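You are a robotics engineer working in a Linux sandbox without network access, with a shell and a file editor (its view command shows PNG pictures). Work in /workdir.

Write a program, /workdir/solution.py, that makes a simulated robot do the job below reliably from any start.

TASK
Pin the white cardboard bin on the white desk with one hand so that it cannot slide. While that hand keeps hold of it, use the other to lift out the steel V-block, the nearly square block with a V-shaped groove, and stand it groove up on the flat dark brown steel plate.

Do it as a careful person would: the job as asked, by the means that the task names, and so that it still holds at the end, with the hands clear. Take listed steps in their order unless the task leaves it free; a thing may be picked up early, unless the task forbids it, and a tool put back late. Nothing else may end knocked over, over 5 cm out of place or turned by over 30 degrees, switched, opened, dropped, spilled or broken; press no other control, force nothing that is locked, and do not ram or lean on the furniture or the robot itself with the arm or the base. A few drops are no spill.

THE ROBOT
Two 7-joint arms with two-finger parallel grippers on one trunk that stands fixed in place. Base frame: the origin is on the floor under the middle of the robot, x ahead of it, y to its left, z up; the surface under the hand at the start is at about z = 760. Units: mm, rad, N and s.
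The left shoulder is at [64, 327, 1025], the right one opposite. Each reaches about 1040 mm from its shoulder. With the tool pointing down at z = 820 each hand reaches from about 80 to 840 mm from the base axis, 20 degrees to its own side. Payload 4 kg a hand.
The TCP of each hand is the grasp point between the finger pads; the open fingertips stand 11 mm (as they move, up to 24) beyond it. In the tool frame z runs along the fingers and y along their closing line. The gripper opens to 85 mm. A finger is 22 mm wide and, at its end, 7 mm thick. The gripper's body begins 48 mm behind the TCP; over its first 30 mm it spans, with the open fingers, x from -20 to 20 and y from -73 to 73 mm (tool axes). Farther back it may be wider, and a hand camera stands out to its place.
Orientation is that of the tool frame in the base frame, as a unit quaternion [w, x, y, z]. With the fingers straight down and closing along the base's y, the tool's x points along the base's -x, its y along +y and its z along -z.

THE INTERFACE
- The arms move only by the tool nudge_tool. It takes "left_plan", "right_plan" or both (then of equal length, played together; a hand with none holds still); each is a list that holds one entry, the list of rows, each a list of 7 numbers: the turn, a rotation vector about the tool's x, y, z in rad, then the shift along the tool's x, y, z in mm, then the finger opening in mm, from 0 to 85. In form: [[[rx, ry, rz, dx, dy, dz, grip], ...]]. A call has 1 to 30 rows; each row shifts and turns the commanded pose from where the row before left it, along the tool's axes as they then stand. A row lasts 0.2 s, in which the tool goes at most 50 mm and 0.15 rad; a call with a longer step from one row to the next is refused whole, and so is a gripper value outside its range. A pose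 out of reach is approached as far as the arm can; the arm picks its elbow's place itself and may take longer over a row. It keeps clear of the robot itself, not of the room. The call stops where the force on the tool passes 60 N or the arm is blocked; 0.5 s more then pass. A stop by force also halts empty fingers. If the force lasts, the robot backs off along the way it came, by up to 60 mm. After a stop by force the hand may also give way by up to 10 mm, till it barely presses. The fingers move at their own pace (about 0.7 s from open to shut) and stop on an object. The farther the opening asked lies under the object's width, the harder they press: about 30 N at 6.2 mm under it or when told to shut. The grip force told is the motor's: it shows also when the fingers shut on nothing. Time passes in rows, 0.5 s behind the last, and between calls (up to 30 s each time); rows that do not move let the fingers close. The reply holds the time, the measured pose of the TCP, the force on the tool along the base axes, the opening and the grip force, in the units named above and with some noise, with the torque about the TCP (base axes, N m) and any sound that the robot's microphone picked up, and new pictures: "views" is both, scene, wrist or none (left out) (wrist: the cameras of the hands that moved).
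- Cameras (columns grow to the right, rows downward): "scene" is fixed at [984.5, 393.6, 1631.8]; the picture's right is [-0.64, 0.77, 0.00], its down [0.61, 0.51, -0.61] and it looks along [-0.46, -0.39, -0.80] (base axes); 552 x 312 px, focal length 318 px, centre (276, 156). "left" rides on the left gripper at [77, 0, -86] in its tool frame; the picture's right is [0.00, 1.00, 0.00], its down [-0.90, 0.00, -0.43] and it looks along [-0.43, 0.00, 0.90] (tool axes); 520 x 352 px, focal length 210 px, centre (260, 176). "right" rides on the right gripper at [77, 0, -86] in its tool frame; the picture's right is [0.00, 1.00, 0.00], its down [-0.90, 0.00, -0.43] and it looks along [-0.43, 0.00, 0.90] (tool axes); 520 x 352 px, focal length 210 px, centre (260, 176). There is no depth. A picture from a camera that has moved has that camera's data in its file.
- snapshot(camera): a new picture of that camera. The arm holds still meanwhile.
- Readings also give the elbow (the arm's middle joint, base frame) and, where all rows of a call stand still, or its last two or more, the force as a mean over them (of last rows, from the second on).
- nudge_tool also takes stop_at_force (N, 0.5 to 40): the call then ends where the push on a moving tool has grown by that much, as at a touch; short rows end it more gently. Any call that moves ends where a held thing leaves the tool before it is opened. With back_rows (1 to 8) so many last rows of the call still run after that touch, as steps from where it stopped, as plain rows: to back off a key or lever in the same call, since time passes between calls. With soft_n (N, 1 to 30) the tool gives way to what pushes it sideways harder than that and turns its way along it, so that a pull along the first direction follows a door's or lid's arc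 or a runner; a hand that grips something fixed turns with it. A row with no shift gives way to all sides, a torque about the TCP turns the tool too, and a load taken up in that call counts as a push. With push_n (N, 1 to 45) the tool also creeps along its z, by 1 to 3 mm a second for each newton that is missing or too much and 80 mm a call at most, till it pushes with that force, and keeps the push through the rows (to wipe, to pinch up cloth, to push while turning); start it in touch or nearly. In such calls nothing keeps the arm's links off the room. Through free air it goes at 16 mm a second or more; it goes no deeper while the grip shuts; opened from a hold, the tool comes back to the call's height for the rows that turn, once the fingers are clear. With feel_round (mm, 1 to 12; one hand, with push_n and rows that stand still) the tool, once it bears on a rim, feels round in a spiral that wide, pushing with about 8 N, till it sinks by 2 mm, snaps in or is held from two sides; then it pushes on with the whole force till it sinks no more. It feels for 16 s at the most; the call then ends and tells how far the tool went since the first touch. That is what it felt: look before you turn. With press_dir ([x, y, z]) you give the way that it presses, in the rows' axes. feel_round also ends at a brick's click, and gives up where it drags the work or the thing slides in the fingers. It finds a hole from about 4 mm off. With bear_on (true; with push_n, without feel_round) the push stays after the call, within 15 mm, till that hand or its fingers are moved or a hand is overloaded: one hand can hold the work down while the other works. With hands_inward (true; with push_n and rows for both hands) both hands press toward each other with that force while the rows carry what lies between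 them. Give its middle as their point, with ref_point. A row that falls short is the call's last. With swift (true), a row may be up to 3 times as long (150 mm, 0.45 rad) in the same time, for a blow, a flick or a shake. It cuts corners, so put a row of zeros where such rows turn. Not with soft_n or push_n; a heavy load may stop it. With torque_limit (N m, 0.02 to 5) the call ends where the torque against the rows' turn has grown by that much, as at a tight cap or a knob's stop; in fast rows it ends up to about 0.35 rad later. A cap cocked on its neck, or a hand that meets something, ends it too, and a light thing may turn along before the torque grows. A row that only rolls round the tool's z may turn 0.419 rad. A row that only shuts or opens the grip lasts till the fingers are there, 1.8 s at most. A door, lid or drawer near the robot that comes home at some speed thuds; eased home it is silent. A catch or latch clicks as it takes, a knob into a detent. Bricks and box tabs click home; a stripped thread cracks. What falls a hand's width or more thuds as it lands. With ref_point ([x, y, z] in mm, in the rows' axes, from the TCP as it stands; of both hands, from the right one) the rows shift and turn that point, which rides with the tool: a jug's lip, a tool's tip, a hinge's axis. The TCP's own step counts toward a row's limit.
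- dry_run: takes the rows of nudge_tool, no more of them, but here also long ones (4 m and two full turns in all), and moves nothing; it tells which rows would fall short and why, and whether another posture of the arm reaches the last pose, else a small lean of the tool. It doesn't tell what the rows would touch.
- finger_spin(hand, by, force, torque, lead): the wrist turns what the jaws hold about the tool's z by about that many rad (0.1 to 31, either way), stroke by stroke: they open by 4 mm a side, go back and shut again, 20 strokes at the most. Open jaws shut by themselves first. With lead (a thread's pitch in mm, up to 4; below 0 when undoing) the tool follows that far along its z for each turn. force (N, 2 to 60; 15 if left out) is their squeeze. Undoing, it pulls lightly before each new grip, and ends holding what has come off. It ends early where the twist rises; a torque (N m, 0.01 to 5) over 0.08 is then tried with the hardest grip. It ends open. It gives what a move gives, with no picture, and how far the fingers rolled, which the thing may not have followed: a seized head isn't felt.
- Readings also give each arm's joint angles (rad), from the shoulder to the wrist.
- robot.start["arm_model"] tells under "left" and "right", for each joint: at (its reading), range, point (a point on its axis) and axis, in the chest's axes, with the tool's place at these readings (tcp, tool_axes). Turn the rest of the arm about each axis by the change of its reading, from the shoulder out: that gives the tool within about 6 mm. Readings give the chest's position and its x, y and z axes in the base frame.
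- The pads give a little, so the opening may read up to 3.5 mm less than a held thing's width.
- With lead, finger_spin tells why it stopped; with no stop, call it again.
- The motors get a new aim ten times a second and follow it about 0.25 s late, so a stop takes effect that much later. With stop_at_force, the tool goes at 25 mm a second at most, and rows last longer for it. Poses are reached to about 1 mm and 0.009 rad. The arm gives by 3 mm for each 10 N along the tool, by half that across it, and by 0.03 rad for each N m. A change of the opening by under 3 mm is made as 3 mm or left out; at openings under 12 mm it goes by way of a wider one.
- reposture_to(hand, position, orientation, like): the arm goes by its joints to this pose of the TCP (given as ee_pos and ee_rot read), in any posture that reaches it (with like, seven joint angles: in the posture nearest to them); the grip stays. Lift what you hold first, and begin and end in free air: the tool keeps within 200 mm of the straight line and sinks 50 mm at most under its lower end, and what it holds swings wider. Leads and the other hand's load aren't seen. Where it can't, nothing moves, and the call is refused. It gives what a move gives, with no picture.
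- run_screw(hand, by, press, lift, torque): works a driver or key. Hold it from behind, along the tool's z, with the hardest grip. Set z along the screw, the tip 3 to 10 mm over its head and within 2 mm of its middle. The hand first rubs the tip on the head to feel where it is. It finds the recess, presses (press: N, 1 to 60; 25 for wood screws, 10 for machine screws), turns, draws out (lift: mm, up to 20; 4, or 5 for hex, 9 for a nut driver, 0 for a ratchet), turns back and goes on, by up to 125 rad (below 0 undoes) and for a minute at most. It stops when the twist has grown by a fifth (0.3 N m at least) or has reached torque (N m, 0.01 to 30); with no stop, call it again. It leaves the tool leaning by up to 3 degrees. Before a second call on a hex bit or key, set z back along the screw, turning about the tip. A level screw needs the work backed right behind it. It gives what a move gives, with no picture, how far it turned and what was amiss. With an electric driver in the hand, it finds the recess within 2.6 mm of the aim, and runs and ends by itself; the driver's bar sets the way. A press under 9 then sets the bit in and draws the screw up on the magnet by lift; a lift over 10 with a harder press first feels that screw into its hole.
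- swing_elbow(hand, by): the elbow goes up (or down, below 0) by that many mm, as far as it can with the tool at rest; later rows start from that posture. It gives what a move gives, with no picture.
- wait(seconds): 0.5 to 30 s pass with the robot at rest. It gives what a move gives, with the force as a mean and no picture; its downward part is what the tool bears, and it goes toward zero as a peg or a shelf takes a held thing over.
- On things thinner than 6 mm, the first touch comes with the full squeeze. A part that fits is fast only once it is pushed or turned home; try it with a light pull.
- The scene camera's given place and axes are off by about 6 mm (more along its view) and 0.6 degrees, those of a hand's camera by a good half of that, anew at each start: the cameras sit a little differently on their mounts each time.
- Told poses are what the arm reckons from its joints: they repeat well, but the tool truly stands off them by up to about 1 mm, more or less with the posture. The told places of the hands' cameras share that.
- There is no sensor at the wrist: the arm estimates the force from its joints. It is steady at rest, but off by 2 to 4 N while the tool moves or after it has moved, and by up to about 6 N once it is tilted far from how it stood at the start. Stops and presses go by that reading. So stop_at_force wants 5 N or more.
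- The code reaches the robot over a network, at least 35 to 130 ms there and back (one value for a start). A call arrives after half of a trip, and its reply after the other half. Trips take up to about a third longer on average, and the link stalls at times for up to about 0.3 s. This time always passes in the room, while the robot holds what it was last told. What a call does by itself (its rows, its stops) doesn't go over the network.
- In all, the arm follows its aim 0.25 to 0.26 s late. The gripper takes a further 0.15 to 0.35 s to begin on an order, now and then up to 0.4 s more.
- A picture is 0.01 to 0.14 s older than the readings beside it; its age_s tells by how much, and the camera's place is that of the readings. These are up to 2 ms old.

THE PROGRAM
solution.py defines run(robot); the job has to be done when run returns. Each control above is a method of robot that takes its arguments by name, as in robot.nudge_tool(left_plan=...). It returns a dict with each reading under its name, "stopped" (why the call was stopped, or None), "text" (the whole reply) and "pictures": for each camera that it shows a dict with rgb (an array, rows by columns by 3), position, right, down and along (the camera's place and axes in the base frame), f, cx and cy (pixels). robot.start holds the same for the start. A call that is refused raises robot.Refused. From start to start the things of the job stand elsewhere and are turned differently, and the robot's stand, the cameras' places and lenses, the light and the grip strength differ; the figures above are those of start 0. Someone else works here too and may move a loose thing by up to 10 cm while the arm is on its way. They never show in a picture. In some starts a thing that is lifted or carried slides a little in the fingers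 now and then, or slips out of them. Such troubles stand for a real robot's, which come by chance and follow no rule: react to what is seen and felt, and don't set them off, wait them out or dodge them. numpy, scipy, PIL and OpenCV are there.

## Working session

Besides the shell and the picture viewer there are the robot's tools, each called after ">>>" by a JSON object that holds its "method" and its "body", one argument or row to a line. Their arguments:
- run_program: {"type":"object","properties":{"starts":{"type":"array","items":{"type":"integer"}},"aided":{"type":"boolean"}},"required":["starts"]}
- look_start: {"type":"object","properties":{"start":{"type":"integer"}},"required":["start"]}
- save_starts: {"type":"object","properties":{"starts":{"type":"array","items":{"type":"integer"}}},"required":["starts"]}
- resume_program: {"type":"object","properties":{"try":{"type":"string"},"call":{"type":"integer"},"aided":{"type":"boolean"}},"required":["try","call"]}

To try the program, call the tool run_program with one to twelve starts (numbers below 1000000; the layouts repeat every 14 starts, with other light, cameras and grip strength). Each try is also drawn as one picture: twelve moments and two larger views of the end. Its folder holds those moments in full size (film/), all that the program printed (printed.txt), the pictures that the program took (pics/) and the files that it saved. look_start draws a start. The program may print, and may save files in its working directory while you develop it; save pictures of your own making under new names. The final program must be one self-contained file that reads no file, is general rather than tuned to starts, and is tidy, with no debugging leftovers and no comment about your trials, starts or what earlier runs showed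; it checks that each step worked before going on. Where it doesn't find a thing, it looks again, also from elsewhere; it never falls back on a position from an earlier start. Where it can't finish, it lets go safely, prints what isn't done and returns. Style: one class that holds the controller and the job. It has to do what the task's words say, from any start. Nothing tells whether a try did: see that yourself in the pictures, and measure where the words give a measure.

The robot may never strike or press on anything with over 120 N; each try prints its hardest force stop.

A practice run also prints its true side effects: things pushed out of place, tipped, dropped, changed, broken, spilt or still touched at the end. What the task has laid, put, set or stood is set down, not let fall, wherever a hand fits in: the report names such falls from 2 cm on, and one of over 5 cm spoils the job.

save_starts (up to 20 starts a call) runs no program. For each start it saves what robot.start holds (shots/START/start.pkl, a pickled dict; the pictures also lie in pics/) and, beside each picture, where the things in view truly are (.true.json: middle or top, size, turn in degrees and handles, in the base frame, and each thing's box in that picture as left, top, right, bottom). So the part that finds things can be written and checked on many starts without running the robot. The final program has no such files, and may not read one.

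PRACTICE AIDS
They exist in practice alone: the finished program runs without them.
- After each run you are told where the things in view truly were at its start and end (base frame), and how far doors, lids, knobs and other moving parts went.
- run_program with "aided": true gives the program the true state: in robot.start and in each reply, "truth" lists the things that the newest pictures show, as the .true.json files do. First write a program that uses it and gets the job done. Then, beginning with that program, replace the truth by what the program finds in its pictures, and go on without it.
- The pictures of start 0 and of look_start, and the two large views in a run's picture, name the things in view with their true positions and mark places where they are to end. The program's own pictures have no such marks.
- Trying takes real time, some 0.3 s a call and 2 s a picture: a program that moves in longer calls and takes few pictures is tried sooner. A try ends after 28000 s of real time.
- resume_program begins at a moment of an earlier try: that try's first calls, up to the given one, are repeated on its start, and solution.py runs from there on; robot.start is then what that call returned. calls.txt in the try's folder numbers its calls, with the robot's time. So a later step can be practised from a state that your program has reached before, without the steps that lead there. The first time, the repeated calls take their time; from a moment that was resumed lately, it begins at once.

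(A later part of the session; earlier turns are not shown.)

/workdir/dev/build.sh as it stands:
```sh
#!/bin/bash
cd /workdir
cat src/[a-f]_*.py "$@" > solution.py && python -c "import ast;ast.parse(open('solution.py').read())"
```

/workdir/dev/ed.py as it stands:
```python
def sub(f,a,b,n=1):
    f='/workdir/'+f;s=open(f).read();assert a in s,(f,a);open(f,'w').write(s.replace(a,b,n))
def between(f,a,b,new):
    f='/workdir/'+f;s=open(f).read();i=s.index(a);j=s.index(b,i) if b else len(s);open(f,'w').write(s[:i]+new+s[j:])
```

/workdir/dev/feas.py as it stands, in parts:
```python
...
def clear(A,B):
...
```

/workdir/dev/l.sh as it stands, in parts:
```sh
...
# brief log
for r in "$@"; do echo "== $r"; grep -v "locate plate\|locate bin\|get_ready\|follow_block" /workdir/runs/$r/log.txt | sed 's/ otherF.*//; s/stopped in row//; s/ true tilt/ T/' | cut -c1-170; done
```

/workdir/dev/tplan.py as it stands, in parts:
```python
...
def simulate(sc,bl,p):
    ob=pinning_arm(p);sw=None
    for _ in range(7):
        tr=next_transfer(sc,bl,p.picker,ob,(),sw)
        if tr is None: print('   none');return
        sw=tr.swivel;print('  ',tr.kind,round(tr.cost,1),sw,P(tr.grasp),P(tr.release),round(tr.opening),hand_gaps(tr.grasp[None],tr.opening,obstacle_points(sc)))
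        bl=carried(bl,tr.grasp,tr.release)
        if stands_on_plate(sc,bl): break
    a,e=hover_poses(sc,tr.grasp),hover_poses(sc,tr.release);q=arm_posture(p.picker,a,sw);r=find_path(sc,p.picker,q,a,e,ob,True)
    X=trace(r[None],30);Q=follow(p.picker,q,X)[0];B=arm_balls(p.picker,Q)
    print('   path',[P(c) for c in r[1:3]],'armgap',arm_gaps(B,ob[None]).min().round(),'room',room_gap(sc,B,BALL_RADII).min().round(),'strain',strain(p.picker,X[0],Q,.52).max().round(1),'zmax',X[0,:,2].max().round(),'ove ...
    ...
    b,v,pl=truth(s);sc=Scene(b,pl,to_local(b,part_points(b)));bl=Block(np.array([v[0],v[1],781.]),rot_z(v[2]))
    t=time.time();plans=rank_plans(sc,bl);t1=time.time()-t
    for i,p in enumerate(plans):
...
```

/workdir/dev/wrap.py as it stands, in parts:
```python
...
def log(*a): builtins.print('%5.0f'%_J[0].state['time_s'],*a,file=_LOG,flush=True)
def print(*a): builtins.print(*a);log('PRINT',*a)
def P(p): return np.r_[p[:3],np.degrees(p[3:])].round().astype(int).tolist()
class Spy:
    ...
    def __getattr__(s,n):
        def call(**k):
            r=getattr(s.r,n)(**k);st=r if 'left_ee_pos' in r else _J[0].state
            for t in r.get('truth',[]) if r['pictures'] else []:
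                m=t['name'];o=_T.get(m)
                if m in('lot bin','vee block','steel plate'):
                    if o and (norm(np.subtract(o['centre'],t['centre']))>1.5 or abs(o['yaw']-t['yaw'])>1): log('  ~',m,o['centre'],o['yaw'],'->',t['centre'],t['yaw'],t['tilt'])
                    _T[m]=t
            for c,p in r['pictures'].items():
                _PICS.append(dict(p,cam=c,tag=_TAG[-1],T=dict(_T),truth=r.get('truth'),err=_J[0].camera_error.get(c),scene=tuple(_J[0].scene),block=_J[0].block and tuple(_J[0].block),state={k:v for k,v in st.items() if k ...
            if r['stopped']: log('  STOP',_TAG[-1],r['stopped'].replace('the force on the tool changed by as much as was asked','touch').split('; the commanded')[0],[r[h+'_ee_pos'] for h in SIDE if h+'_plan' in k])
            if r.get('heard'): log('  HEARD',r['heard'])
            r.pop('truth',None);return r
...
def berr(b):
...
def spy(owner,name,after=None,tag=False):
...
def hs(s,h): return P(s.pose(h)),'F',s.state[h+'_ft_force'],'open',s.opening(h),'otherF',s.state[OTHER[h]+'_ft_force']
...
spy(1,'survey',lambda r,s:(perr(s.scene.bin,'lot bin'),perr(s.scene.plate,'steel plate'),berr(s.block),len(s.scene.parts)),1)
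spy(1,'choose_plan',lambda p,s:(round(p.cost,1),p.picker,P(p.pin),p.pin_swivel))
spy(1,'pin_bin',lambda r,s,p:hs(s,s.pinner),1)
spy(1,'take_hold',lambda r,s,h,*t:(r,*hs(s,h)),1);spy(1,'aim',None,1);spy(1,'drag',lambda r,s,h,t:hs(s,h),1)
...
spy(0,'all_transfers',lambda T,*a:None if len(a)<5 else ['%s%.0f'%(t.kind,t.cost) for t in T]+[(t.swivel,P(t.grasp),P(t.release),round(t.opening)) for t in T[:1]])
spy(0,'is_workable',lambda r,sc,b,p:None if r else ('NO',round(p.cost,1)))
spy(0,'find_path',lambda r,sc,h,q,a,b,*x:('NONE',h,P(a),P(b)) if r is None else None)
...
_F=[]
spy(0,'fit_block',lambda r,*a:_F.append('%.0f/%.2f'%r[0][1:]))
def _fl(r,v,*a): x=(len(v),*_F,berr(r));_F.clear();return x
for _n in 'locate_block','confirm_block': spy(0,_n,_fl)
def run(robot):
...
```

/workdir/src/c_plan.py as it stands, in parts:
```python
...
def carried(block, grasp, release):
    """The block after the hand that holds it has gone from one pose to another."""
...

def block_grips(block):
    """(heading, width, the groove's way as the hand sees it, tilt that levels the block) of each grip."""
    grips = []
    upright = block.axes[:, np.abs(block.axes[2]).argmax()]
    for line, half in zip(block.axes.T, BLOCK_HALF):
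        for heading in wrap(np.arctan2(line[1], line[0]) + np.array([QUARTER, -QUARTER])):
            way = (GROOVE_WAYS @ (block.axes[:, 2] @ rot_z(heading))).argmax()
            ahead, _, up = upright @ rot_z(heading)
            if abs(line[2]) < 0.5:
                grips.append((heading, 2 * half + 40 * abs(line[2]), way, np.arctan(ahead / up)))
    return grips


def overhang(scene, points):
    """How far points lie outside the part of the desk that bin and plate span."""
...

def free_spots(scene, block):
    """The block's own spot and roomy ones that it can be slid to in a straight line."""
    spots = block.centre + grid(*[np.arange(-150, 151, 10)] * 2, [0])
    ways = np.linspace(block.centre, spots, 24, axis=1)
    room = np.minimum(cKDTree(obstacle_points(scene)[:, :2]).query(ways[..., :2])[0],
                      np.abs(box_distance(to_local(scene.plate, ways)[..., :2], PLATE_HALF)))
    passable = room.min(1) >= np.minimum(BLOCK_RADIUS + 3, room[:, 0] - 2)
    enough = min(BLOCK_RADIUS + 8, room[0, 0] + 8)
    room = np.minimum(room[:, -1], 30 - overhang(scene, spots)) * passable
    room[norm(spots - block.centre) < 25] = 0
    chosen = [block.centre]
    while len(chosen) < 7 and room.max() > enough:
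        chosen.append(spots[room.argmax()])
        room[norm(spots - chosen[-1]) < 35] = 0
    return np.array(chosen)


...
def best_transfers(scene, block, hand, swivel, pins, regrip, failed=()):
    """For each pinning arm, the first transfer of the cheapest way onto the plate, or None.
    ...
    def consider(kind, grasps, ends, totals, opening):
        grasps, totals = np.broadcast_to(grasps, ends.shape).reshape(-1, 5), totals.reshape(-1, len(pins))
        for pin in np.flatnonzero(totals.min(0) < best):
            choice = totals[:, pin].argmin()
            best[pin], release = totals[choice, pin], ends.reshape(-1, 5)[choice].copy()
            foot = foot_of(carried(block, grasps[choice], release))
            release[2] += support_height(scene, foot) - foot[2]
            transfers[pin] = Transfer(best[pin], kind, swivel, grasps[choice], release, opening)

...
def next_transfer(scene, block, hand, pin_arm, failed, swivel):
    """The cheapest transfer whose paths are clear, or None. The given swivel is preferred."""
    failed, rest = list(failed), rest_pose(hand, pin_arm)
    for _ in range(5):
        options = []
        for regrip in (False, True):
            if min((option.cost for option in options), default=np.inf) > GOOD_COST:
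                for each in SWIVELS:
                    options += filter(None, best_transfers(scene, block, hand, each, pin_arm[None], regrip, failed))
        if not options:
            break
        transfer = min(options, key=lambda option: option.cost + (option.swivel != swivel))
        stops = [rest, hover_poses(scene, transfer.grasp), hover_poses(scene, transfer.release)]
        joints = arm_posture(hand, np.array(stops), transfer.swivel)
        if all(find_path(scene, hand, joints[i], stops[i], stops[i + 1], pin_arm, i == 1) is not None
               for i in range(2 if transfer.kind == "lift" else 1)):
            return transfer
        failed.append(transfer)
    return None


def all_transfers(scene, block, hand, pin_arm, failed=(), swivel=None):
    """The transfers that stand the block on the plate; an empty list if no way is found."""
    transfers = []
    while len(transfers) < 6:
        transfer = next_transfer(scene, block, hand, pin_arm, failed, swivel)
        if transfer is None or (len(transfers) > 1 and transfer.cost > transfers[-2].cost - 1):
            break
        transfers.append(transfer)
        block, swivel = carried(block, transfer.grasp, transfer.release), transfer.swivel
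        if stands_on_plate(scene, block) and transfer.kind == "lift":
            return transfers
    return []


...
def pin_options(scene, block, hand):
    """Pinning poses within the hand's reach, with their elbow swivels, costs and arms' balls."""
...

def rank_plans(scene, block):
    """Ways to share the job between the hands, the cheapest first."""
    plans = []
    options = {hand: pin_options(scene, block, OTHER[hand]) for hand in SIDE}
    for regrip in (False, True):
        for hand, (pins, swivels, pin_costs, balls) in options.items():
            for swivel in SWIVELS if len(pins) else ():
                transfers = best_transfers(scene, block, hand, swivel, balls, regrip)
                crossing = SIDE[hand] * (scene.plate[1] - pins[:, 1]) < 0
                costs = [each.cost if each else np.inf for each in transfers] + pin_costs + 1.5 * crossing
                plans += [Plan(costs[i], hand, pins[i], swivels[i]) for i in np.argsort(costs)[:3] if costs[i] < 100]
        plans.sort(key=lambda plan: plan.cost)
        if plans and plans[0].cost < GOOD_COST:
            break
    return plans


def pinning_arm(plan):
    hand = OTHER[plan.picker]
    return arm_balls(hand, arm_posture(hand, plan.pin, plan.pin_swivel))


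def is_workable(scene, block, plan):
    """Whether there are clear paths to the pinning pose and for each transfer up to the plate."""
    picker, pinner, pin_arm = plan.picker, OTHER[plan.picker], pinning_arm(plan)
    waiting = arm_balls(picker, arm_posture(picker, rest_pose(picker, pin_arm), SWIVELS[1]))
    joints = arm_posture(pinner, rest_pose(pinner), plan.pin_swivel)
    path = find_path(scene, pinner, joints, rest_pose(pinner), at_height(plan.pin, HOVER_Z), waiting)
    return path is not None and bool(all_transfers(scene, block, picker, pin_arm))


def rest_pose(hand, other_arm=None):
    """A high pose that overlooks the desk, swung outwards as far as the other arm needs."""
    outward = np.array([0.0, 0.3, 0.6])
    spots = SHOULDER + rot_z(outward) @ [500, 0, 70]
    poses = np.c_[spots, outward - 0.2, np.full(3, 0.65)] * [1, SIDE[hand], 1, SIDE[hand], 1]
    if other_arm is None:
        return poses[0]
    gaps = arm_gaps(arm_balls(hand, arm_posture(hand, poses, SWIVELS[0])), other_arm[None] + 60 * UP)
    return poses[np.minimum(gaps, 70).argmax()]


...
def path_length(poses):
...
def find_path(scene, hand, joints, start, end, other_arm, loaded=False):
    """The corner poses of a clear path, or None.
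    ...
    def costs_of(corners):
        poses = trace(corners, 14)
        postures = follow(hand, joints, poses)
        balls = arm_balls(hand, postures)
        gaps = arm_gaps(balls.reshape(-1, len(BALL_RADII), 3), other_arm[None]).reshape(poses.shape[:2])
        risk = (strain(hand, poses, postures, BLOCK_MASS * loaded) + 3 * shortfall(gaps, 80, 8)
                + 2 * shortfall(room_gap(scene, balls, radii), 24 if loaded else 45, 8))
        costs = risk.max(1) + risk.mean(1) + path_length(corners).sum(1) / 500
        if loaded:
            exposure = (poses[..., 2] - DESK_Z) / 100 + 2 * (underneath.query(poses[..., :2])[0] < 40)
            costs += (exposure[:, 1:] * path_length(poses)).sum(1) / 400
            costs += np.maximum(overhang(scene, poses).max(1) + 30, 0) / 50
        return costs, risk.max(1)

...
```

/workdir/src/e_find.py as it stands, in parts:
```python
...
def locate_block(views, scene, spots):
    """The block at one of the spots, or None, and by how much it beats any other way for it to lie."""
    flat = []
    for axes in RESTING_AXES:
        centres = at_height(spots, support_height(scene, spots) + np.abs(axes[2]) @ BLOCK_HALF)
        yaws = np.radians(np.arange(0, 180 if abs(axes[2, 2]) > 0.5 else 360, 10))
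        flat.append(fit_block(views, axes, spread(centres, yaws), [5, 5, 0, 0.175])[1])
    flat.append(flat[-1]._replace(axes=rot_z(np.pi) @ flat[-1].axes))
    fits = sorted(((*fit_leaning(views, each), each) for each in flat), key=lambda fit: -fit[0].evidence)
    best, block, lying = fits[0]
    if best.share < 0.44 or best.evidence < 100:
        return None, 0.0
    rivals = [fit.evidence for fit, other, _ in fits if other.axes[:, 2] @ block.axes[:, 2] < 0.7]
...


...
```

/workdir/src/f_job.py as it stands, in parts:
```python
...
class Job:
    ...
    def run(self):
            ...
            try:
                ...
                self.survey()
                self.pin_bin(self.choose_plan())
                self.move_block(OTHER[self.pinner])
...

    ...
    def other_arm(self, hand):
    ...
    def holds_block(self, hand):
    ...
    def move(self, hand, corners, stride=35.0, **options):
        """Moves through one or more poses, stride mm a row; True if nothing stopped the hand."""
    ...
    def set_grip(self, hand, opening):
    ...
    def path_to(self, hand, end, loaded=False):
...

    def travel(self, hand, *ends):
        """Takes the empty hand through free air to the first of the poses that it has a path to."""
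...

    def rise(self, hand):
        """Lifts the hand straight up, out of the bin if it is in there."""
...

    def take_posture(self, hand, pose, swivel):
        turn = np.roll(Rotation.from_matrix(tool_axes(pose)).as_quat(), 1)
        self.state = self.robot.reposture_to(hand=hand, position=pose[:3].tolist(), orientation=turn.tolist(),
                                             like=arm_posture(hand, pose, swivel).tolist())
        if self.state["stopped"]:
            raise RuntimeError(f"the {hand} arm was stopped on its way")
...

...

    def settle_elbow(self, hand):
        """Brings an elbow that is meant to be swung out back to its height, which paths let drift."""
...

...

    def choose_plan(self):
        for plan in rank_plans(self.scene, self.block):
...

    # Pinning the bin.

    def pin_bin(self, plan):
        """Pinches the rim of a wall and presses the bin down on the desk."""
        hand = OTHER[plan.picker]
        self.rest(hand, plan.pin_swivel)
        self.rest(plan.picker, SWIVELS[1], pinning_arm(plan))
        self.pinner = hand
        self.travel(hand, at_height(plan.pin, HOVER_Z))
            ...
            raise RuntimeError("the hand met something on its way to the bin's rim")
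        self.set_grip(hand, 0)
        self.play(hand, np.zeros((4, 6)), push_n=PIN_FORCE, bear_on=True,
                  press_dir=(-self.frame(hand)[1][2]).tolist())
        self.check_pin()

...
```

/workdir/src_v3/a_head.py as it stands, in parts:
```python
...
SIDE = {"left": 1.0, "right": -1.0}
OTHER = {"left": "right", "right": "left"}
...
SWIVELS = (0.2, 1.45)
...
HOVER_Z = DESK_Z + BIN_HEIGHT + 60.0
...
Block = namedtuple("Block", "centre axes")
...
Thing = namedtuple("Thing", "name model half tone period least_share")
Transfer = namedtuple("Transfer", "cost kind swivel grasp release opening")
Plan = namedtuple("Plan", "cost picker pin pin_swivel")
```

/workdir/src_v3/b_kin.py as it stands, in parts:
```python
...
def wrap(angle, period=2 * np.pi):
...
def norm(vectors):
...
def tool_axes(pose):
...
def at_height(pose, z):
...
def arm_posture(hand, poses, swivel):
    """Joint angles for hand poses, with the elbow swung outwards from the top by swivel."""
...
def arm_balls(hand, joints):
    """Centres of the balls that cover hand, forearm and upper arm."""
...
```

```bash
cd /workdir; cat > /tmp/e2.py <<'E'
exec(open('/workdir/dev/ed.py').read())
sub('src/e_find.py','    if best.share < 0.44 or best.evidence < 100:','    if best.evidence < 100:')
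sub('src/a_head.py','"cost kind swivel grasp release opening")','"cost kind swivel grasp release opening hazard")')
sub('src/c_plan.py','''def block_grips(block):''','''def squared(block, grasp):
    """The block as the finger pads square it up when they shut on it."""
    line = tool_axes(grasp)[:, 1]
    normals = np.vstack([block.axes.T, -block.axes.T])
    turn = Rotation.from_rotvec(np.cross(normals[(normals @ line).argmax()], line))
    return Block(block.centre, turn.as_matrix() @ block.axes)


def block_grips(block):''')
sub('src/c_plan.py','grasps[choice], release, opening)','grasps[choice], release, opening, 0.0)')
between('src/c_plan.py','        if all(find_path(scene, hand, joints[i]','        failed.append(transfer)','''        if find_path(scene, hand, joints[0], *stops[:2], pin_arm) is not None:
            if transfer.kind != "lift":
                return transfer
            path = find_path(scene, hand, joints[1], *stops[1:], pin_arm, True)
            if path is not None:
                return transfer._replace(hazard=carrying_hazard(scene, path))
''')
sub('src/c_plan.py','''def free_spots(scene, block):''','''def carrying_hazard(scene, poses):
    """The cost of carrying the block higher than the bin needs, or where there may be no desk below."""
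    return (np.maximum(poses[..., 2].max(-1) - HOVER_Z - 20, 0) + np.maximum(overhang(scene, poses).max(-1) + 20, 0)) / 20


def free_spots(scene, block):''')
sub('src/c_plan.py','''            costs += (exposure[:, 1:] * path_length(poses)).sum(1) / 400
            costs += np.maximum(overhang(scene, poses).max(1) + 30, 0) / 50
''','''            costs += (exposure[:, 1:] * path_length(poses)).sum(1) / 400 + carrying_hazard(scene, poses) / 2
''')
sub('src/c_plan.py','''        block, swivel = carried(block, transfer.grasp, transfer.release), transfer.swivel
''','''        held = block if transfer.kind == "drag" else squared(block, transfer.grasp)
        block, swivel = carried(held, transfer.grasp, transfer.release), transfer.swivel
''')
between('src/c_plan.py','def rank_plans(','def pinning_arm','''def rank_plans(scene, block):
    """Ways to share the job between the hands, the cheapest first."""
    plans = []
    for hand in SIDE:
        pins, swivels, pin_costs, balls = pin_options(scene, block, OTHER[hand])
        crossing = SIDE[hand] * (scene.plate[1] - pins[:, 1]) < 0
        for swivel in SWIVELS if len(pins) else ():
            transfers = best_transfers(scene, block, hand, swivel, balls, True)
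            costs = [each.cost if each else np.inf for each in transfers] + pin_costs + 1.5 * crossing
            plans += [Plan(costs[i], hand, pins[i], swivels[i]) for i in np.argsort(costs)[:4] if costs[i] < 100]
    return sorted(plans, key=lambda plan: plan.cost)


''')
between('src/c_plan.py','def is_workable(','def rest_pose','''def full_cost(scene, block, plan):
    """A plan's cost with the hazards of its paths; infinite if one of them isn't clear."""
    picker, pinner, pin_arm = plan.picker, OTHER[plan.picker], pinning_arm(plan)
    waiting = arm_balls(picker, arm_posture(picker, rest_pose(picker, pin_arm), SWIVELS[1]))
    joints = arm_posture(pinner, rest_pose(pinner), plan.pin_swivel)
    if find_path(scene, pinner, joints, rest_pose(pinner), at_height(plan.pin, HOVER_Z), waiting) is None:
        return np.inf
    transfers = all_transfers(scene, block, picker, pin_arm)
    return plan.cost + sum(each.hazard for each in transfers) if transfers else np.inf


def best_plan(scene, block):
    """The cheapest plan whose paths are all clear, or None."""
    best, least = None, np.inf
    for plan in rank_plans(scene, block):
        cost = full_cost(scene, block, plan) if plan.cost < least - 0.5 else np.inf
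        if cost < least:
            best, least = plan, cost
    return best


''')
between('src/f_job.py','    def choose_plan(','    # Pinning the bin.','')
sub('src/f_job.py','self.pin_bin(self.choose_plan())','self.pin_bin()')
sub('src/f_job.py','''    def pin_bin(self, plan):
        """Pinches the rim of a wall and presses the bin down on the desk."""
        hand = OTHER[plan.picker]
        self.rest(hand, plan.pin_swivel)
        self.rest(plan.picker, SWIVELS[1], pinning_arm(plan))
''','''    def pin_bin(self):
        """Pinches the rim of a wall, where it leaves the other hand room, and presses the bin down."""
        plan = best_plan(self.scene, self.block)
        if plan is None:
            raise RuntimeError("the hands can't reach bin, block and plate together")
        hand = OTHER[plan.picker]
        self.travel(hand, rest_pose(hand))
        self.rest(plan.picker, SWIVELS[1], pinning_arm(plan))
        self.rest(hand, plan.pin_swivel)
''')
between('src/f_job.py','    def travel(','    def rise','''    def go_to(self, hand, end):
        """Takes the empty hand through free air to a pose; False if there is no clear path."""
        if norm(self.pose(hand)[:3] - end[:3]) < 3 and norm(wrap(self.pose(hand)[3:] - end[3:])) < 0.03:
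            return True
        path = self.path_to(hand, end)
        if path is not None and not self.move(hand, path):
            raise RuntimeError(f"the {hand} arm was stopped on its way")
        return path is not None

    def travel(self, hand, *ends):
        """Goes to the first of the poses that there is a path to, if need be by way of the rest pose."""
        if not any(self.go_to(hand, end) for end in ends):
            self.rest(hand, self.swivel[hand], self.other_arm(hand))
            if not any(self.go_to(hand, end) for end in ends):
                raise RuntimeError(f"the {hand} arm has no clear path")

''')
between('src/f_job.py','    def take_posture(','    def settle_elbow','''    def take_posture(self, hand, pose, swivel, retries=2):
        turn = np.roll(Rotation.from_matrix(tool_axes(pose)).as_quat(), 1)
        try:
            self.state = self.robot.reposture_to(hand=hand, position=pose[:3].tolist(), orientation=turn.tolist(),
                                                 like=arm_posture(hand, pose, swivel).tolist())
        except self.robot.Refused:
            if retries == 0:
                raise
            self.take_posture(hand, pose, np.mean(SWIVELS), retries - 1)
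            self.take_posture(hand, pose, swivel, retries - 1)
        if self.state["stopped"]:
            raise RuntimeError(f"the {hand} arm was stopped on its way")
        self.swivel[hand] = swivel

    def rest(self, hand, swivel, other_arm=None):
        """Parks the hand out of the other arm's way, with the elbow at the given swivel."""
        pose = rest_pose(hand, other_arm)
        if not self.go_to(hand, pose):
            raise RuntimeError(f"the {hand} arm has no clear path")
        if np.abs(wrap(arm_posture(hand, pose, swivel) - self.joints(hand))).max() > 0.1:
            self.take_posture(hand, pose, swivel)

''')
sub('src/f_job.py','''        self.set_grip(hand, 0)
        return self.holds_block(hand) and self.opening''','''        self.set_grip(hand, 0)
        self.block = squared(self.block, grasp)
        return self.holds_block(hand) and self.opening''')
sub('dev/wrap.py',"spy(1,'choose_plan',lambda p,s:(round(p.cost,1),p.picker,P(p.pin),p.pin_swivel))","spy(0,'best_plan',lambda p,*a:p and (round(p.cost,1),p.picker,P(p.pin),p.pin_swivel))")
sub('dev/wrap.py',"lambda r,s,p:hs(s,s.pinner)","lambda r,s:hs(s,s.pinner)")
sub('dev/wrap.py',"spy(0,'is_workable',lambda r,sc,b,p:None if r else ('NO',round(p.cost,1)))","spy(0,'full_cost',lambda r,sc,b,p:None if r<p.cost+.5 else (p.picker,round(p.cost,1),round(r,1)))")
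sub('dev/wrap.py',"def _fl(r,v,*a): x=(len(v),*_F,berr(r));_F.clear();return x\nfor _n in 'locate_block','confirm_block': spy(0,_n,_fl)","""def _fl(r,v,*a): x=(len(v),*_F[4:9],'lead %.0f'%r[1],berr(r[0]));_F.clear();return x
def _fc(r,v,*a):
    if len(v)==1: x=(*_F,berr(r));_F.clear();return x
spy(0,'locate_block',_fl);spy(0,'confirm_block',_fc)""")
sub('dev/wrap.py',"            r=getattr(s.r,n)(**k);st=","            try: r=getattr(s.r,n)(**k)\n            except s.Refused as e: log('REFUSED',n,e);raise\n            st=")
between('dev/tplan.py','    t=time.time();plans',None,'''    t=time.time();p=best_plan(sc,bl)
    print('== layout',s,'%.0fs'%(time.time()-t),round(float(p.cost),1),p.picker,'pin',P(p.pin),p.pin_swivel);simulate(sc,bl,p);pickle.dump((tuple(sc),tuple(p)),open(f'/tmp/plan{s}.pkl','wb'))
''')
sub('dev/tplan.py','bl=carried(bl,','bl=carried(squared(bl,tr.grasp),')
E
python /tmp/e2.py;  (python dev/tplan.py 0 1 2 3 4 5 6 > /tmp/a.txt &  python dev/tplan.py 7 8 9 10 11 12 13 > /tmp/b.txt; wait); cat /tmp/a.txt /tmp/b.txt | sed 's/path \[\[.*\]\]//'
```

```text
== layout 0 29s 5.9 left pin [637, 16, 852, -175, -10] 1.45
   lift 4.4 1.45 [826, 204, 792, -151, -25] [411, -198, 795, 120, -25] 59 [11.8]
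    armgap 55.0 room 34.0 strain 0.0 zmax 911.0 overhang -12.0 len 722.0
== layout 1 19s 4.1 right pin [615, 237, 852, 77, 0] 1.45
   lift 4.1 0.2 [735, -5, 791, 10, 15] [723, -257, 794, -90, 15] 65 [25.]
    armgap 152.0 room 31.0 strain 0.0 zmax 914.0 overhang -72.0 len 283.0
== layout 2 24s 18.9 left pin [576, 358, 852, 51, 60] 1.45
   slide 15.6 0.2 [831, 292, 795, -4, 20] [812, 310, 795, 45, 20] 65 [12.6]
   lift 12.0 0.2 [810, 308, 791, 45, 40] [784, -155, 794, -30, 40] 59 [23.2]
    armgap 29.0 room 28.0 strain 0.6 zmax 914.0 overhang -48.0 len 489.0
== layout 3 43s 15.3 left pin [838, 65, 852, 38, 40] 0.2
   slide 13.1 1.45 [713, 272, 794, 62, 5] [732, 243, 794, 15, 5] 65 [21.5]
   lift 11.8 1.45 [732, 247, 792, 105, -35] [761, 249, 793, -75, 55] 59 [10.7]
   lift 6.3 1.45 [763, 242, 799, 105, -25] [718, -301, 787, -45, 65] 59 [25.]
    armgap 60.0 room 32.0 strain 0.1 zmax 910.0 overhang -6.0 len 771.0
== layout 4 36s 7.1 left pin [607, 190, 852, 15, 50] 0.2
   lift 5.2 0.2 [725, 399, 792, 38, 25] [604, -67, 795, -105, 25] 59 [11.5]
    armgap 67.0 room 34.0 strain 0.0 zmax 914.0 overhang -43.0 len 568.0
== layout 5 30s 10.5 left pin [591, 84, 825, 21, 60] 0.2
   lift 8.4 0.2 [648, 177, 792, -135, 30] [741, -165, 795, -45, 30] 59 [12.8]
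    armgap 62.0 room 34.0 strain 0.7 zmax 911.0 overhang -47.0 len 388.0
== layout 6 11s 12.1 right pin [670, 199, 852, 11, 30] 1.45
   slide 11.9 1.45 [881, 171, 793, 35, 55] [830, 132, 793, 30, 55] 59 [8.8]
   lift 6.0 1.45 [831, 132, 790, 30, 50] [782, -161, 793, -30, 50] 59 [10.8]
    armgap 63.0 room 27.0 strain 0.2 zmax 910.0 overhang -85.0 len 358.0
== layout 7 11s 12.4 right pin [969, 236, 852, -46, 60] 0.2
   slide 8.6 1.45 [865, -11, 795, -12, 45] [866, -13, 795, 15, 45] 71 [17.4]
   lift 4.8 1.45 [866, -13, 791, 15, 40] [785, -283, 794, -45, 40] 65 [12.8]
    armgap 184.0 room 29.0 strain 0.1 zmax 910.0 overhang -74.0 len 318.0
== layout 8 32s 10.1 right pin [690, 362, 852, 80, 0] 0.2
   slide 10.1 1.45 [826, 162, 795, 14, 45] [826, 160, 795, 30, 45] 65 [15.8]
   lift 6.7 1.45 [826, 160, 790, 30, 50] [678, -125, 793, 0, 50] 65 [8.9]
    armgap 115.0 room 30.0 strain 0.5 zmax 910.0 overhang -43.0 len 360.0
== layout 9 20s 18.0 left pin [818, 36, 852, 9, 30] 1.45
   slide 16.1 1.45 [954, 231, 794, 22, 50] [904, 203, 794, 0, 50] 65 [7.6]
   lift 6.9 1.45 [905, 203, 791, -180, -40] [631, -79, 794, 150, -40] 59 [9.5]
    armgap 59.0 room 33.0 strain 0.0 zmax 913.0 overhang 2.0 len 522.0
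== layout 10 14s 4.5 right pin [648, 302, 852, 80, 0] 0.2
   lift 4.5 1.45 [783, 101, 791, 13, 40] [851, -159, 794, -15, 40] 65 [19.5]
    armgap 102.0 room 23.0 strain 0.0 zmax 915.0 overhang -81.0 len 304.0
== layout 11 40s 4.5 right pin [436, 64, 852, 152, -20] 1.45
   lift 4.5 1.45 [575, 260, 792, 86, 30] [762, -224, 795, -45, 30] 59 [12.2]
    armgap 91.0 room 30.0 strain 0.0 zmax 912.0 overhang -72.0 len 564.0
== layout 12 35s 6.5 right pin [546, 314, 842, -177, 0] 1.45
   lift 6.5 1.45 [602, 142, 791, -64, -15] [752, -208, 794, -180, -15] 65 [8.3]
    armgap 101.0 room 27.0 strain 0.6 zmax 909.0 overhang -23.0 len 474.0
== layout 13 18s 6.1 left pin [766, -44, 808, -161, -20] 1.45
   lift 4.4 1.45 [856, 115, 792, -47, 35] [368, -201, 795, -120, 35] 59 [13.8]
    armgap 59.0 room 32.0 strain 0.0 zmax 930.0 overhang -56.0 len 680.0
```

```bash
cd /workdir; cat > /tmp/e3.py <<'E'
exec(open('/workdir/dev/ed.py').read())
between('src/f_job.py','    def take_posture(','        if self.state["stopped"]:\n            raise','''    def take_posture(self, hand, pose, swivel):
        turn = np.roll(Rotation.from_matrix(tool_axes(pose)).as_quat(), 1)
        self.state = self.robot.reposture_to(hand=hand, position=pose[:3].tolist(), orientation=turn.tolist(),
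                                             like=arm_posture(hand, pose, swivel).tolist())
''')
E
python /tmp/e3.py; dev/build.sh dev/wrap.py
```

```text
(no output)
```

>>> {"method": "run_program", "body": {
  "starts": [112,113,114,115,116,117,118,119,120,121,124,125],
  "aided": true
}}

```text
start 112: the program ran to its end; ended at 149 s after 53 calls; force stops 0; side effects: none; picture: runs/018_start112/film.png
truly, at the start (base frame, mm): lot bin middle [771.0, 147.0, 805.0], turned 95.0 degrees; vee block middle [829.0, 207.0, 781.0], turned 29.0 degrees; steel plate middle [413.0, -201.0, 763.0], turned 107.0 degrees; strap clamp middle [682.0, 205.0, 771.0], turned -158.0 degrees; chuck jaw middle [711.0, 65.0, 781.0], turned -9.0 degrees
truly, at the end (base frame, mm): lot bin middle [770.0, 147.0, 805.0], turned 95.0 degrees; vee block middle [416.0, -205.0, 784.0], turned -60.0 degrees; steel plate middle [413.0, -201.0, 763.0], turned 107.0 degrees; shop towel middle [466.0, -415.0, 764.0], its own corners [[347.0, -334.0, 761.0], [346.0, -341.0, 762.0], [353.0, -340.0, 764.0], [358.0, -336.0, 765.0]], 27% lying open; strap clamp middle [681.0, 205.0, 771.0], turned -158.0 degrees; chuck jaw middle [710.0, 65.0, 781.0], turned -9.0 degrees
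The V-block stands groove up on the plate.

start 113: the program ran to its end; ended at 309 s after 94 calls; force stops 0; side effects: none; picture: runs/018_start113/film.png
truly, at the start (base frame, mm): lot bin middle [698.0, 69.0, 805.0], turned -13.0 degrees; vee block middle [737.0, -5.0, 781.0], turned -80.0 degrees; steel plate middle [723.0, -259.0, 763.0], turned -6.0 degrees; chuck jaw middle [639.0, 151.0, 781.0], turned -117.0 degrees; chuck jaw middle [604.0, 1.0, 781.0], turned 52.0 degrees; strap clamp middle [665.0, -29.0, 771.0], turned 84.0 degrees; strap clamp middle [781.0, 135.0, 771.0], turned 93.0 degrees
truly, at the end (base frame, mm): lot bin middle [700.0, 68.0, 805.0], turned -13.0 degrees; vee block middle [729.0, -261.0, 784.0], turned -90.0 degrees; steel plate middle [723.0, -259.0, 763.0], turned -6.0 degrees; chuck jaw middle [642.0, 150.0, 781.0], turned -118.0 degrees; shop towel middle [766.0, -466.0, 764.0], its own corners [[647.0, -384.0, 761.0], [646.0, -391.0, 762.0], [653.0, -390.0, 764.0], [658.0, -386.0, 765.0]], 27% lying open; strap clamp middle [784.0, 133.0, 771.0], turned 93.0 degrees
The V-block stands groove up on the plate.

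start 114: the program ran to its end; ended at 289 s after 94 calls; force stops 0; side effects: none; picture: runs/018_start114/film.png
truly, at the start (base frame, mm): lot bin middle [751.0, 289.0, 805.0], turned 51.0 degrees; vee block middle [834.0, 292.0, 781.0], turned -15.0 degrees; steel plate middle [843.0, -150.0, 763.0], turned -148.0 degrees; chuck jaw middle [651.0, 271.0, 781.0], turned -53.0 degrees
truly, at the end (base frame, mm): lot bin middle [752.0, 288.0, 805.0], turned 51.0 degrees; vee block middle [790.0, -157.0, 784.0], turned -45.0 degrees; steel plate middle [843.0, -150.0, 763.0], turned -148.0 degrees; strap clamp middle [729.0, 392.0, 771.0], turned 158.0 degrees; chuck jaw middle [652.0, 270.0, 781.0], turned -53.0 degrees; shop towel middle [766.0, -366.0, 764.0], its own corners [[647.0, -284.0, 761.0], [646.0, -291.0, 762.0], [653.0, -290.0, 764.0], [658.0, -286.0, 765.0]], 27% lying open
Letting go, because it found no way there; nothing moved.
The V-block stands groove up on the plate.

start 115: the program ran to its end; ended at 324 s after 105 calls; force stops 0; side effects: none; picture: runs/018_start115/film.png
truly, at the start (base frame, mm): lot bin middle [794.0, 258.0, 805.0], turned -142.0 degrees; vee block middle [713.0, 273.0, 781.0], turned 152.0 degrees; steel plate middle [772.0, -282.0, 763.0], turned 50.0 degrees; strap clamp middle [738.0, 345.0, 771.0], turned -44.0 degrees; shop towel middle [516.0, -366.0, 764.0], its own corners [[397.0, -284.0, 761.0], [396.0, -291.0, 762.0], [403.0, -290.0, 764.0], [408.0, -286.0, 765.0]], 27% lying open
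truly, at the end (base frame, mm): lot bin middle [794.0, 258.0, 805.0], turned -142.0 degrees; vee block middle [722.0, -305.0, 784.0], turned -135.0 degrees; steel plate middle [772.0, -282.0, 763.0], turned 50.0 degrees; shop towel middle [516.0, -366.0, 764.0], its own corners [[397.0, -284.0, 761.0], [396.0, -291.0, 762.0], [403.0, -290.0, 764.0], [408.0, -286.0, 765.0]], 27% lying open; strap clamp middle [738.0, 345.0, 771.0], turned -45.0 degrees; chuck jaw middle [799.0, 373.0, 781.0], turned -77.0 degrees; strap clamp middle [793.0, 151.0, 771.0], turned -35.0 degrees
Letting go, because it found no way there; nothing moved.
The V-block stands groove up on the plate.

start 116: the program ran to its end; ended at 229 s after 92 calls; force stops 0; side effects: none; picture: runs/018_start116/film.png
truly, at the start (base frame, mm): lot bin middle [681.0, 333.0, 805.0], turned 105.0 degrees; vee block middle [728.0, 401.0, 781.0], turned 38.0 degrees; steel plate middle [603.0, -70.0, 763.0], turned 25.0 degrees; strap clamp middle [583.0, 375.0, 771.0], turned -149.0 degrees; chuck jaw middle [636.0, 242.0, 781.0], turned 1.0 degrees; strap clamp middle [783.0, 349.0, 771.0], turned -158.0 degrees; chuck jaw middle [785.0, 282.0, 781.0], turned 170.0 degrees
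truly, at the end (base frame, mm): lot bin middle [682.0, 335.0, 805.0], turned 105.0 degrees; vee block middle [601.0, -71.0, 784.0], turned -90.0 degrees; steel plate middle [603.0, -70.0, 763.0], turned 25.0 degrees; strap clamp middle [584.0, 378.0, 771.0], turned -149.0 degrees; shop towel middle [716.0, -366.0, 764.0], its own corners [[597.0, -284.0, 761.0], [596.0, -291.0, 762.0], [603.0, -290.0, 764.0], [608.0, -286.0, 765.0]], 27% lying open; chuck jaw middle [637.0, 244.0, 781.0], turned 0.0 degrees; strap clamp middle [784.0, 352.0, 771.0], turned -158.0 degrees
The V-block stands groove up on the plate.

start 117: the program ran to its end; ended at 164 s after 53 calls; force stops 0; side effects: none; picture: runs/018_start117/film.png
truly, at the start (base frame, mm): lot bin middle [684.0, 247.0, 805.0], turned -69.0 degrees; vee block middle [645.0, 174.0, 781.0], turned -135.0 degrees; steel plate middle [791.0, -195.0, 763.0], turned 126.0 degrees; chuck jaw middle [575.0, 286.0, 781.0], turned -4.0 degrees; strap clamp middle [585.0, 219.0, 771.0], turned 28.0 degrees; chuck jaw middle [719.0, 342.0, 781.0], turned -173.0 degrees; strap clamp middle [786.0, 215.0, 771.0], turned 38.0 degrees
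truly, at the end (base frame, mm): lot bin middle [685.0, 247.0, 805.0], turned -68.0 degrees; vee block middle [743.0, -168.0, 784.0], turned -45.0 degrees; steel plate middle [791.0, -195.0, 763.0], turned 126.0 degrees; chuck jaw middle [576.0, 286.0, 781.0], turned -3.0 degrees; strap clamp middle [586.0, 219.0, 771.0], turned 29.0 degrees; chuck jaw middle [719.0, 343.0, 781.0], turned -173.0 degrees; shop towel middle [716.0, -416.0, 764.0], its own corners [[597.0, -334.0, 761.0], [596.0, -341.0, 762.0], [603.0, -340.0, 764.0], [608.0, -336.0, 765.0]], 27% lying open
The V-block stands groove up on the plate.

start 118: the program ran to its end; ended at 183 s after 66 calls; force stops 0; side effects: none; picture: runs/018_start118/film.png
truly, at the start (base frame, mm): lot bin middle [835.0, 110.0, 805.0], turned 101.0 degrees; vee block middle [886.0, 175.0, 781.0], turned 35.0 degrees; steel plate middle [787.0, -164.0, 763.0], turned 85.0 degrees
truly, at the end (base frame, mm): lot bin middle [836.0, 109.0, 805.0], turned 101.0 degrees; vee block middle [788.0, -167.0, 784.0], turned -30.0 degrees; steel plate middle [787.0, -164.0, 763.0], turned 85.0 degrees; shop towel middle [766.0, -416.0, 764.0], its own corners [[647.0, -334.0, 761.0], [646.0, -341.0, 762.0], [653.0, -340.0, 764.0], [658.0, -336.0, 765.0]], 27% lying open; strap clamp middle [741.0, 157.0, 771.0], turned -152.0 degrees
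The V-block stands groove up on the plate.

start 119: the program ran to its end; ended at 187 s after 67 calls; force stops 0; side effects: none; picture: runs/018_start119/film.png
truly, at the start (base frame, mm): lot bin middle [879.0, 71.0, 805.0], turned -46.0 degrees; vee block middle [871.0, -12.0, 781.0], turned -113.0 degrees; steel plate middle [789.0, -287.0, 763.0], turned 5.0 degrees
truly, at the end (base frame, mm): lot bin middle [879.0, 72.0, 805.0], turned -46.0 degrees; vee block middle [739.0, -269.0, 784.0], turned -120.0 degrees; steel plate middle [789.0, -287.0, 763.0], turned 5.0 degrees; shop towel middle [766.0, -466.0, 764.0], its own corners [[647.0, -384.0, 761.0], [646.0, -391.0, 762.0], [653.0, -390.0, 764.0], [658.0, -386.0, 765.0]], 27% lying open
The V-block stands groove up on the plate.

start 120: the program ran to its end; ended at 178 s after 66 calls; force stops 0; side effects: none; picture: runs/018_start120/film.png
truly, at the start (base frame, mm): lot bin middle [788.0, 234.0, 805.0], turned -10.0 degrees; vee block middle [831.0, 163.0, 781.0], turned -76.0 degrees; steel plate middle [684.0, -125.0, 763.0], turned 131.0 degrees
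truly, at the end (base frame, mm): lot bin middle [789.0, 234.0, 805.0], turned -10.0 degrees; vee block middle [685.0, -126.0, 784.0], turned -90.0 degrees; steel plate middle [684.0, -125.0, 763.0], turned 131.0 degrees; chuck jaw middle [725.0, 313.0, 781.0], turned -114.0 degrees; chuck jaw middle [699.0, 161.0, 781.0], turned 55.0 degrees; shop towel middle [766.0, -365.0, 764.0], its own corners [[647.0, -284.0, 761.0], [646.0, -291.0, 762.0], [653.0, -290.0, 764.0], [658.0, -286.0, 765.0]], 27% lying open; strap clamp middle [761.0, 134.0, 771.0], turned 87.0 degrees; strap clamp middle [868.0, 305.0, 771.0], turned 97.0 degrees
The V-block stands groove up on the plate.

start 121: the program ran to its end; ended at 188 s after 64 calls; force stops 0; side effects: none; picture: runs/018_start121/film.png
truly, at the start (base frame, mm): lot bin middle [907.0, 170.0, 805.0], turned 99.0 degrees; vee block middle [960.0, 233.0, 781.0], turned 33.0 degrees; steel plate middle [689.0, -91.0, 763.0], turned -166.0 degrees
truly, at the end (base frame, mm): lot bin middle [907.0, 171.0, 805.0], turned 99.0 degrees; vee block middle [636.0, -82.0, 784.0], turned -30.0 degrees; steel plate middle [689.0, -91.0, 763.0], turned -166.0 degrees; shop towel middle [766.0, -416.0, 764.0], its own corners [[647.0, -334.0, 761.0], [646.0, -341.0, 762.0], [653.0, -340.0, 764.0], [658.0, -336.0, 765.0]], 27% lying open; strap clamp middle [814.0, 223.0, 771.0], turned -154.0 degrees
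The V-block stands groove up on the plate.

start 124: the program ran to its end; ended at 158 s after 53 calls; force stops 0; side effects: none; picture: runs/018_start124/film.png
truly, at the start (base frame, mm): lot bin middle [661.0, 201.0, 805.0], turned -87.0 degrees; vee block middle [601.0, 144.0, 781.0], turned -154.0 degrees; steel plate middle [754.0, -208.0, 763.0], turned 140.0 degrees; strap clamp middle [558.0, 206.0, 771.0], turned 10.0 degrees; chuck jaw middle [570.0, 273.0, 781.0], turned -22.0 degrees; chuck jaw middle [724.0, 280.0, 781.0], turned 168.0 degrees; strap clamp middle [747.0, 139.0, 771.0], turned 19.0 degrees; shop towel middle [466.0, -416.0, 764.0], its own corners [[347.0, -334.0, 761.0], [346.0, -341.0, 762.0], [353.0, -340.0, 764.0], [358.0, -336.0, 765.0]], 27% lying open
truly, at the end (base frame, mm): lot bin middle [662.0, 201.0, 805.0], turned -87.0 degrees; vee block middle [756.0, -209.0, 784.0], turned 90.0 degrees; steel plate middle [754.0, -208.0, 763.0], turned 140.0 degrees; chuck jaw middle [570.0, 273.0, 781.0], turned -22.0 degrees; strap clamp middle [558.0, 206.0, 771.0], turned 10.0 degrees; shop towel middle [466.0, -416.0, 764.0], its own corners [[347.0, -334.0, 761.0], [346.0, -341.0, 762.0], [353.0, -340.0, 764.0], [358.0, -336.0, 765.0]], 27% lying open; chuck jaw middle [725.0, 281.0, 781.0], turned 168.0 degrees; strap clamp middle [748.0, 139.0, 771.0], turned 19.0 degrees
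The V-block stands groove up on the plate.

start 125: the program ran to its end; ended at 241 s after 82 calls; force stops 0; side effects: none; picture: runs/018_start125/film.png
truly, at the start (base frame, mm): lot bin middle [787.0, 153.0, 805.0], turned 19.0 degrees; vee block middle [859.0, 112.0, 781.0], turned -47.0 degrees; steel plate middle [366.0, -205.0, 763.0], turned 153.0 degrees; chuck jaw middle [693.0, 191.0, 781.0], turned -85.0 degrees; shop towel middle [466.0, -415.0, 764.0], its own corners [[347.0, -334.0, 761.0], [346.0, -341.0, 762.0], [353.0, -340.0, 764.0], [358.0, -336.0, 765.0]], 27% lying open; chuck jaw middle [744.0, 45.0, 781.0], turned 84.0 degrees; strap clamp middle [822.0, 254.0, 771.0], turned 126.0 degrees; strap clamp middle [812.0, 53.0, 771.0], turned 117.0 degrees
truly, at the end (base frame, mm): lot bin middle [791.0, 154.0, 805.0], turned 20.0 degrees; vee block middle [364.0, -198.0, 784.0], turned 105.0 degrees; steel plate middle [366.0, -205.0, 763.0], turned 153.0 degrees; shop towel middle [466.0, -415.0, 764.0], its own corners [[347.0, -334.0, 761.0], [346.0, -341.0, 762.0], [353.0, -340.0, 764.0], [358.0, -336.0, 765.0]], 27% lying open; chuck jaw middle [695.0, 191.0, 781.0], turned -85.0 degrees; strap clamp middle [825.0, 254.0, 771.0], turned 126.0 degrees
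The V-block stands groove up on the plate.
```

```bash
cd /workdir; for r in runs/018_*; do echo "== $r $(grep -c 'held thing left' $r/log.txt) slips: $(grep -A4 'held thing left' $r/log.txt | grep '~ vee' | sed 's/.*-> //' | tr '\n' ';')"; grep "PRINT L\|blocked\|MISS\|NONE\|REFUSED\|best_plan\|~ lot\|HEARD\|full_cost\|pin_bin" $r/log.txt | sed 's/ otherF.*//' | cut -c1-120; done; grep -h "all_transfers" runs/018_start11[345]/log.txt | cut -c1-120
```

```text
== runs/018_start112 0 slips: 
   40 full_cost left 5.9 6.5
   40 full_cost left 5.9 7.0
   40 full_cost left 6.0 6.8
   40 full_cost left 6.0 7.7
   40 best_plan 5.9 left [597, 46, 852, -85, -20] 1.45
   88 pin_bin [599, 47, 851, -85, -20] F [1.7, -0.3, 8.0] open 5.9
== runs/018_start113 1 slips: [720.0, -245.0, 788.0] -61.0 90;
   41 best_plan 4.1 right [616, 236, 852, 77, 0] 1.45
   90 pin_bin [616, 236, 852, 77, 0] F [-3.0, 2.2, 8.3] open 3.6
== runs/018_start114 0 slips: 
   43 best_plan 19.1 left [578, 356, 852, 51, 60] 1.45
   92 pin_bin [576, 358, 852, 51, 61] F [-3.7, 0.2, 7.4] open 6.0
   92 REFUSED reposture_to it found no way there; nothing moved
   92 PRINT Letting go, because it found no way there; nothing moved.
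  136 best_plan 19.1 left [578, 357, 852, 51, 60] 1.45
  186 pin_bin [576, 358, 852, 51, 60] F [-2.5, 1.5, 6.4] open 6.0
== runs/018_start115 1 slips: [712.0, 272.0, 781.0] 154.0 0;
   42 best_plan 14.8 left [839, 65, 852, 38, 40] 0.2
   75 REFUSED reposture_to it found no way there; nothing moved
   75 PRINT Letting go, because it found no way there; nothing moved.
   99 best_plan 14.8 left [839, 65, 852, 38, 40] 0.2
  151 pin_bin [839, 64, 852, 38, 40] F [-2.6, -3.2, 7.6] open 6.0
  296 move MISS follow_block left [24, -279, -87, 49, 30]
== runs/018_start116 3 slips: [730.0, 401.0, 781.0] 38.0 0;[779.0, 125.0, 778.0] -6.0 0;[775.0, 133.0, 778.0] 3.0 0;
   38 best_plan 7.1 left [605, 191, 852, 14, 50] 0.2
   87 pin_bin [606, 189, 852, 15, 50] F [-1.8, -6.3, 7.3] open 3.5
  132   HEARD thud
== runs/018_start117 0 slips: 
   44 best_plan 11.2 left [595, 84, 825, 21, 60] 0.2
   97 pin_bin [595, 85, 825, 21, 61] F [-5.8, -3.7, 9.2] open 3.5
== runs/018_start118 0 slips: 
   45 best_plan 11.7 right [668, 197, 852, 11, 30] 1.45
   94 pin_bin [667, 198, 852, 11, 30] F [-2.4, 4.7, 7.4] open 3.6
  103 move MISS aim right [-2, -1, -4, 0, -1]
== runs/018_start119 0 slips: 
   45 best_plan 15.2 left [882, -89, 842, 44, 40] 1.45
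   91 pin_bin [883, -90, 841, 43, 40] F [2.6, -2.4, 7.2] open 3.7
== runs/018_start120 0 slips: 
   43 full_cost left 7.5 18.5
   43 find_path NONE left [828, 171, 910, -76, 60] [679, -127, 836, 15, 60]
   43 full_cost left 7.8 23.8
   43 full_cost left 8.0 19.9
   43 find_path NONE left [828, 171, 910, -76, 60] [679, -123, 836, -15, 60]
   43 find_path NONE left [828, 171, 910, -76, 60] [680, -122, 836, -30, 60]
   43 full_cost left 8.0 20.9
   43 full_cost left 8.3 20.2
   43 full_cost left 8.4 19.3
   43 best_plan 8.4 right [688, 363, 852, 80, 0] 0.2
   92 pin_bin [688, 362, 851, 80, 0] F [-2.1, 1.0, 8.5] open 3.5
== runs/018_start121 0 slips: 
   43 best_plan 19.9 left [823, 36, 852, 10, 30] 1.45
   88 pin_bin [823, 35, 852, 9, 30] F [-1.6, -3.7, 7.7] open 3.6
== runs/018_start124 0 slips: 
   44 best_plan 6.5 right [691, 323, 852, 3, 0] 0.2
   92 pin_bin [692, 323, 852, 3, 0] F [-1.8, 1.1, 7.7] open 3.6
== runs/018_start125 1 slips: [714.0, -61.0, 785.0] 24.0 90;
   42 best_plan 5.8 right [627, 252, 852, -71, 0] 0.2
   90 pin_bin [626, 253, 852, -71, 0] F [-4.5, -0.7, 8.5] open 3.6
  154 move MISS release right [1, -4, -8, 0, 0]
   90 all_transfers lift4 (1.45, [735, -6, 791, -170, -15], [723, -259, 794, -180, -15], 65)
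  160 all_transfers slide7 lift5 (1.45, [719, -244, 800, 29, 0], [719, -244, 800, -90, 0], 65)
  238 all_transfers lift5 (1.45, [721, -250, 798, 89, 45], [718, -260, 790, -180, -45], 65)
   92 all_transfers slide13 lift10 (0.2, [832, 290, 796, -5, 30], [833, 287, 796, 45, 30], 65)
  186 all_transfers slide14 lift10 (0.2, [832, 290, 796, -4, 30], [833, 287, 796, 45, 30], 65)
  224 all_transfers lift10 (0.2, [834, 285, 791, 45, 40], [786, -154, 794, -45, 40], 59)
  151 all_transfers lift13 lift8 (1.45, [713, 276, 791, -119, 15], [800, 245, 791, -30, 15], 65)
  180 all_transfers lift12 lift8 (1.45, [712, 274, 791, -116, 15], [799, 243, 791, -30, 15], 65)
  238 all_transfers lift8 (1.45, [793, 246, 787, -30, 65], [717, -301, 790, -45, 65], 65)
```

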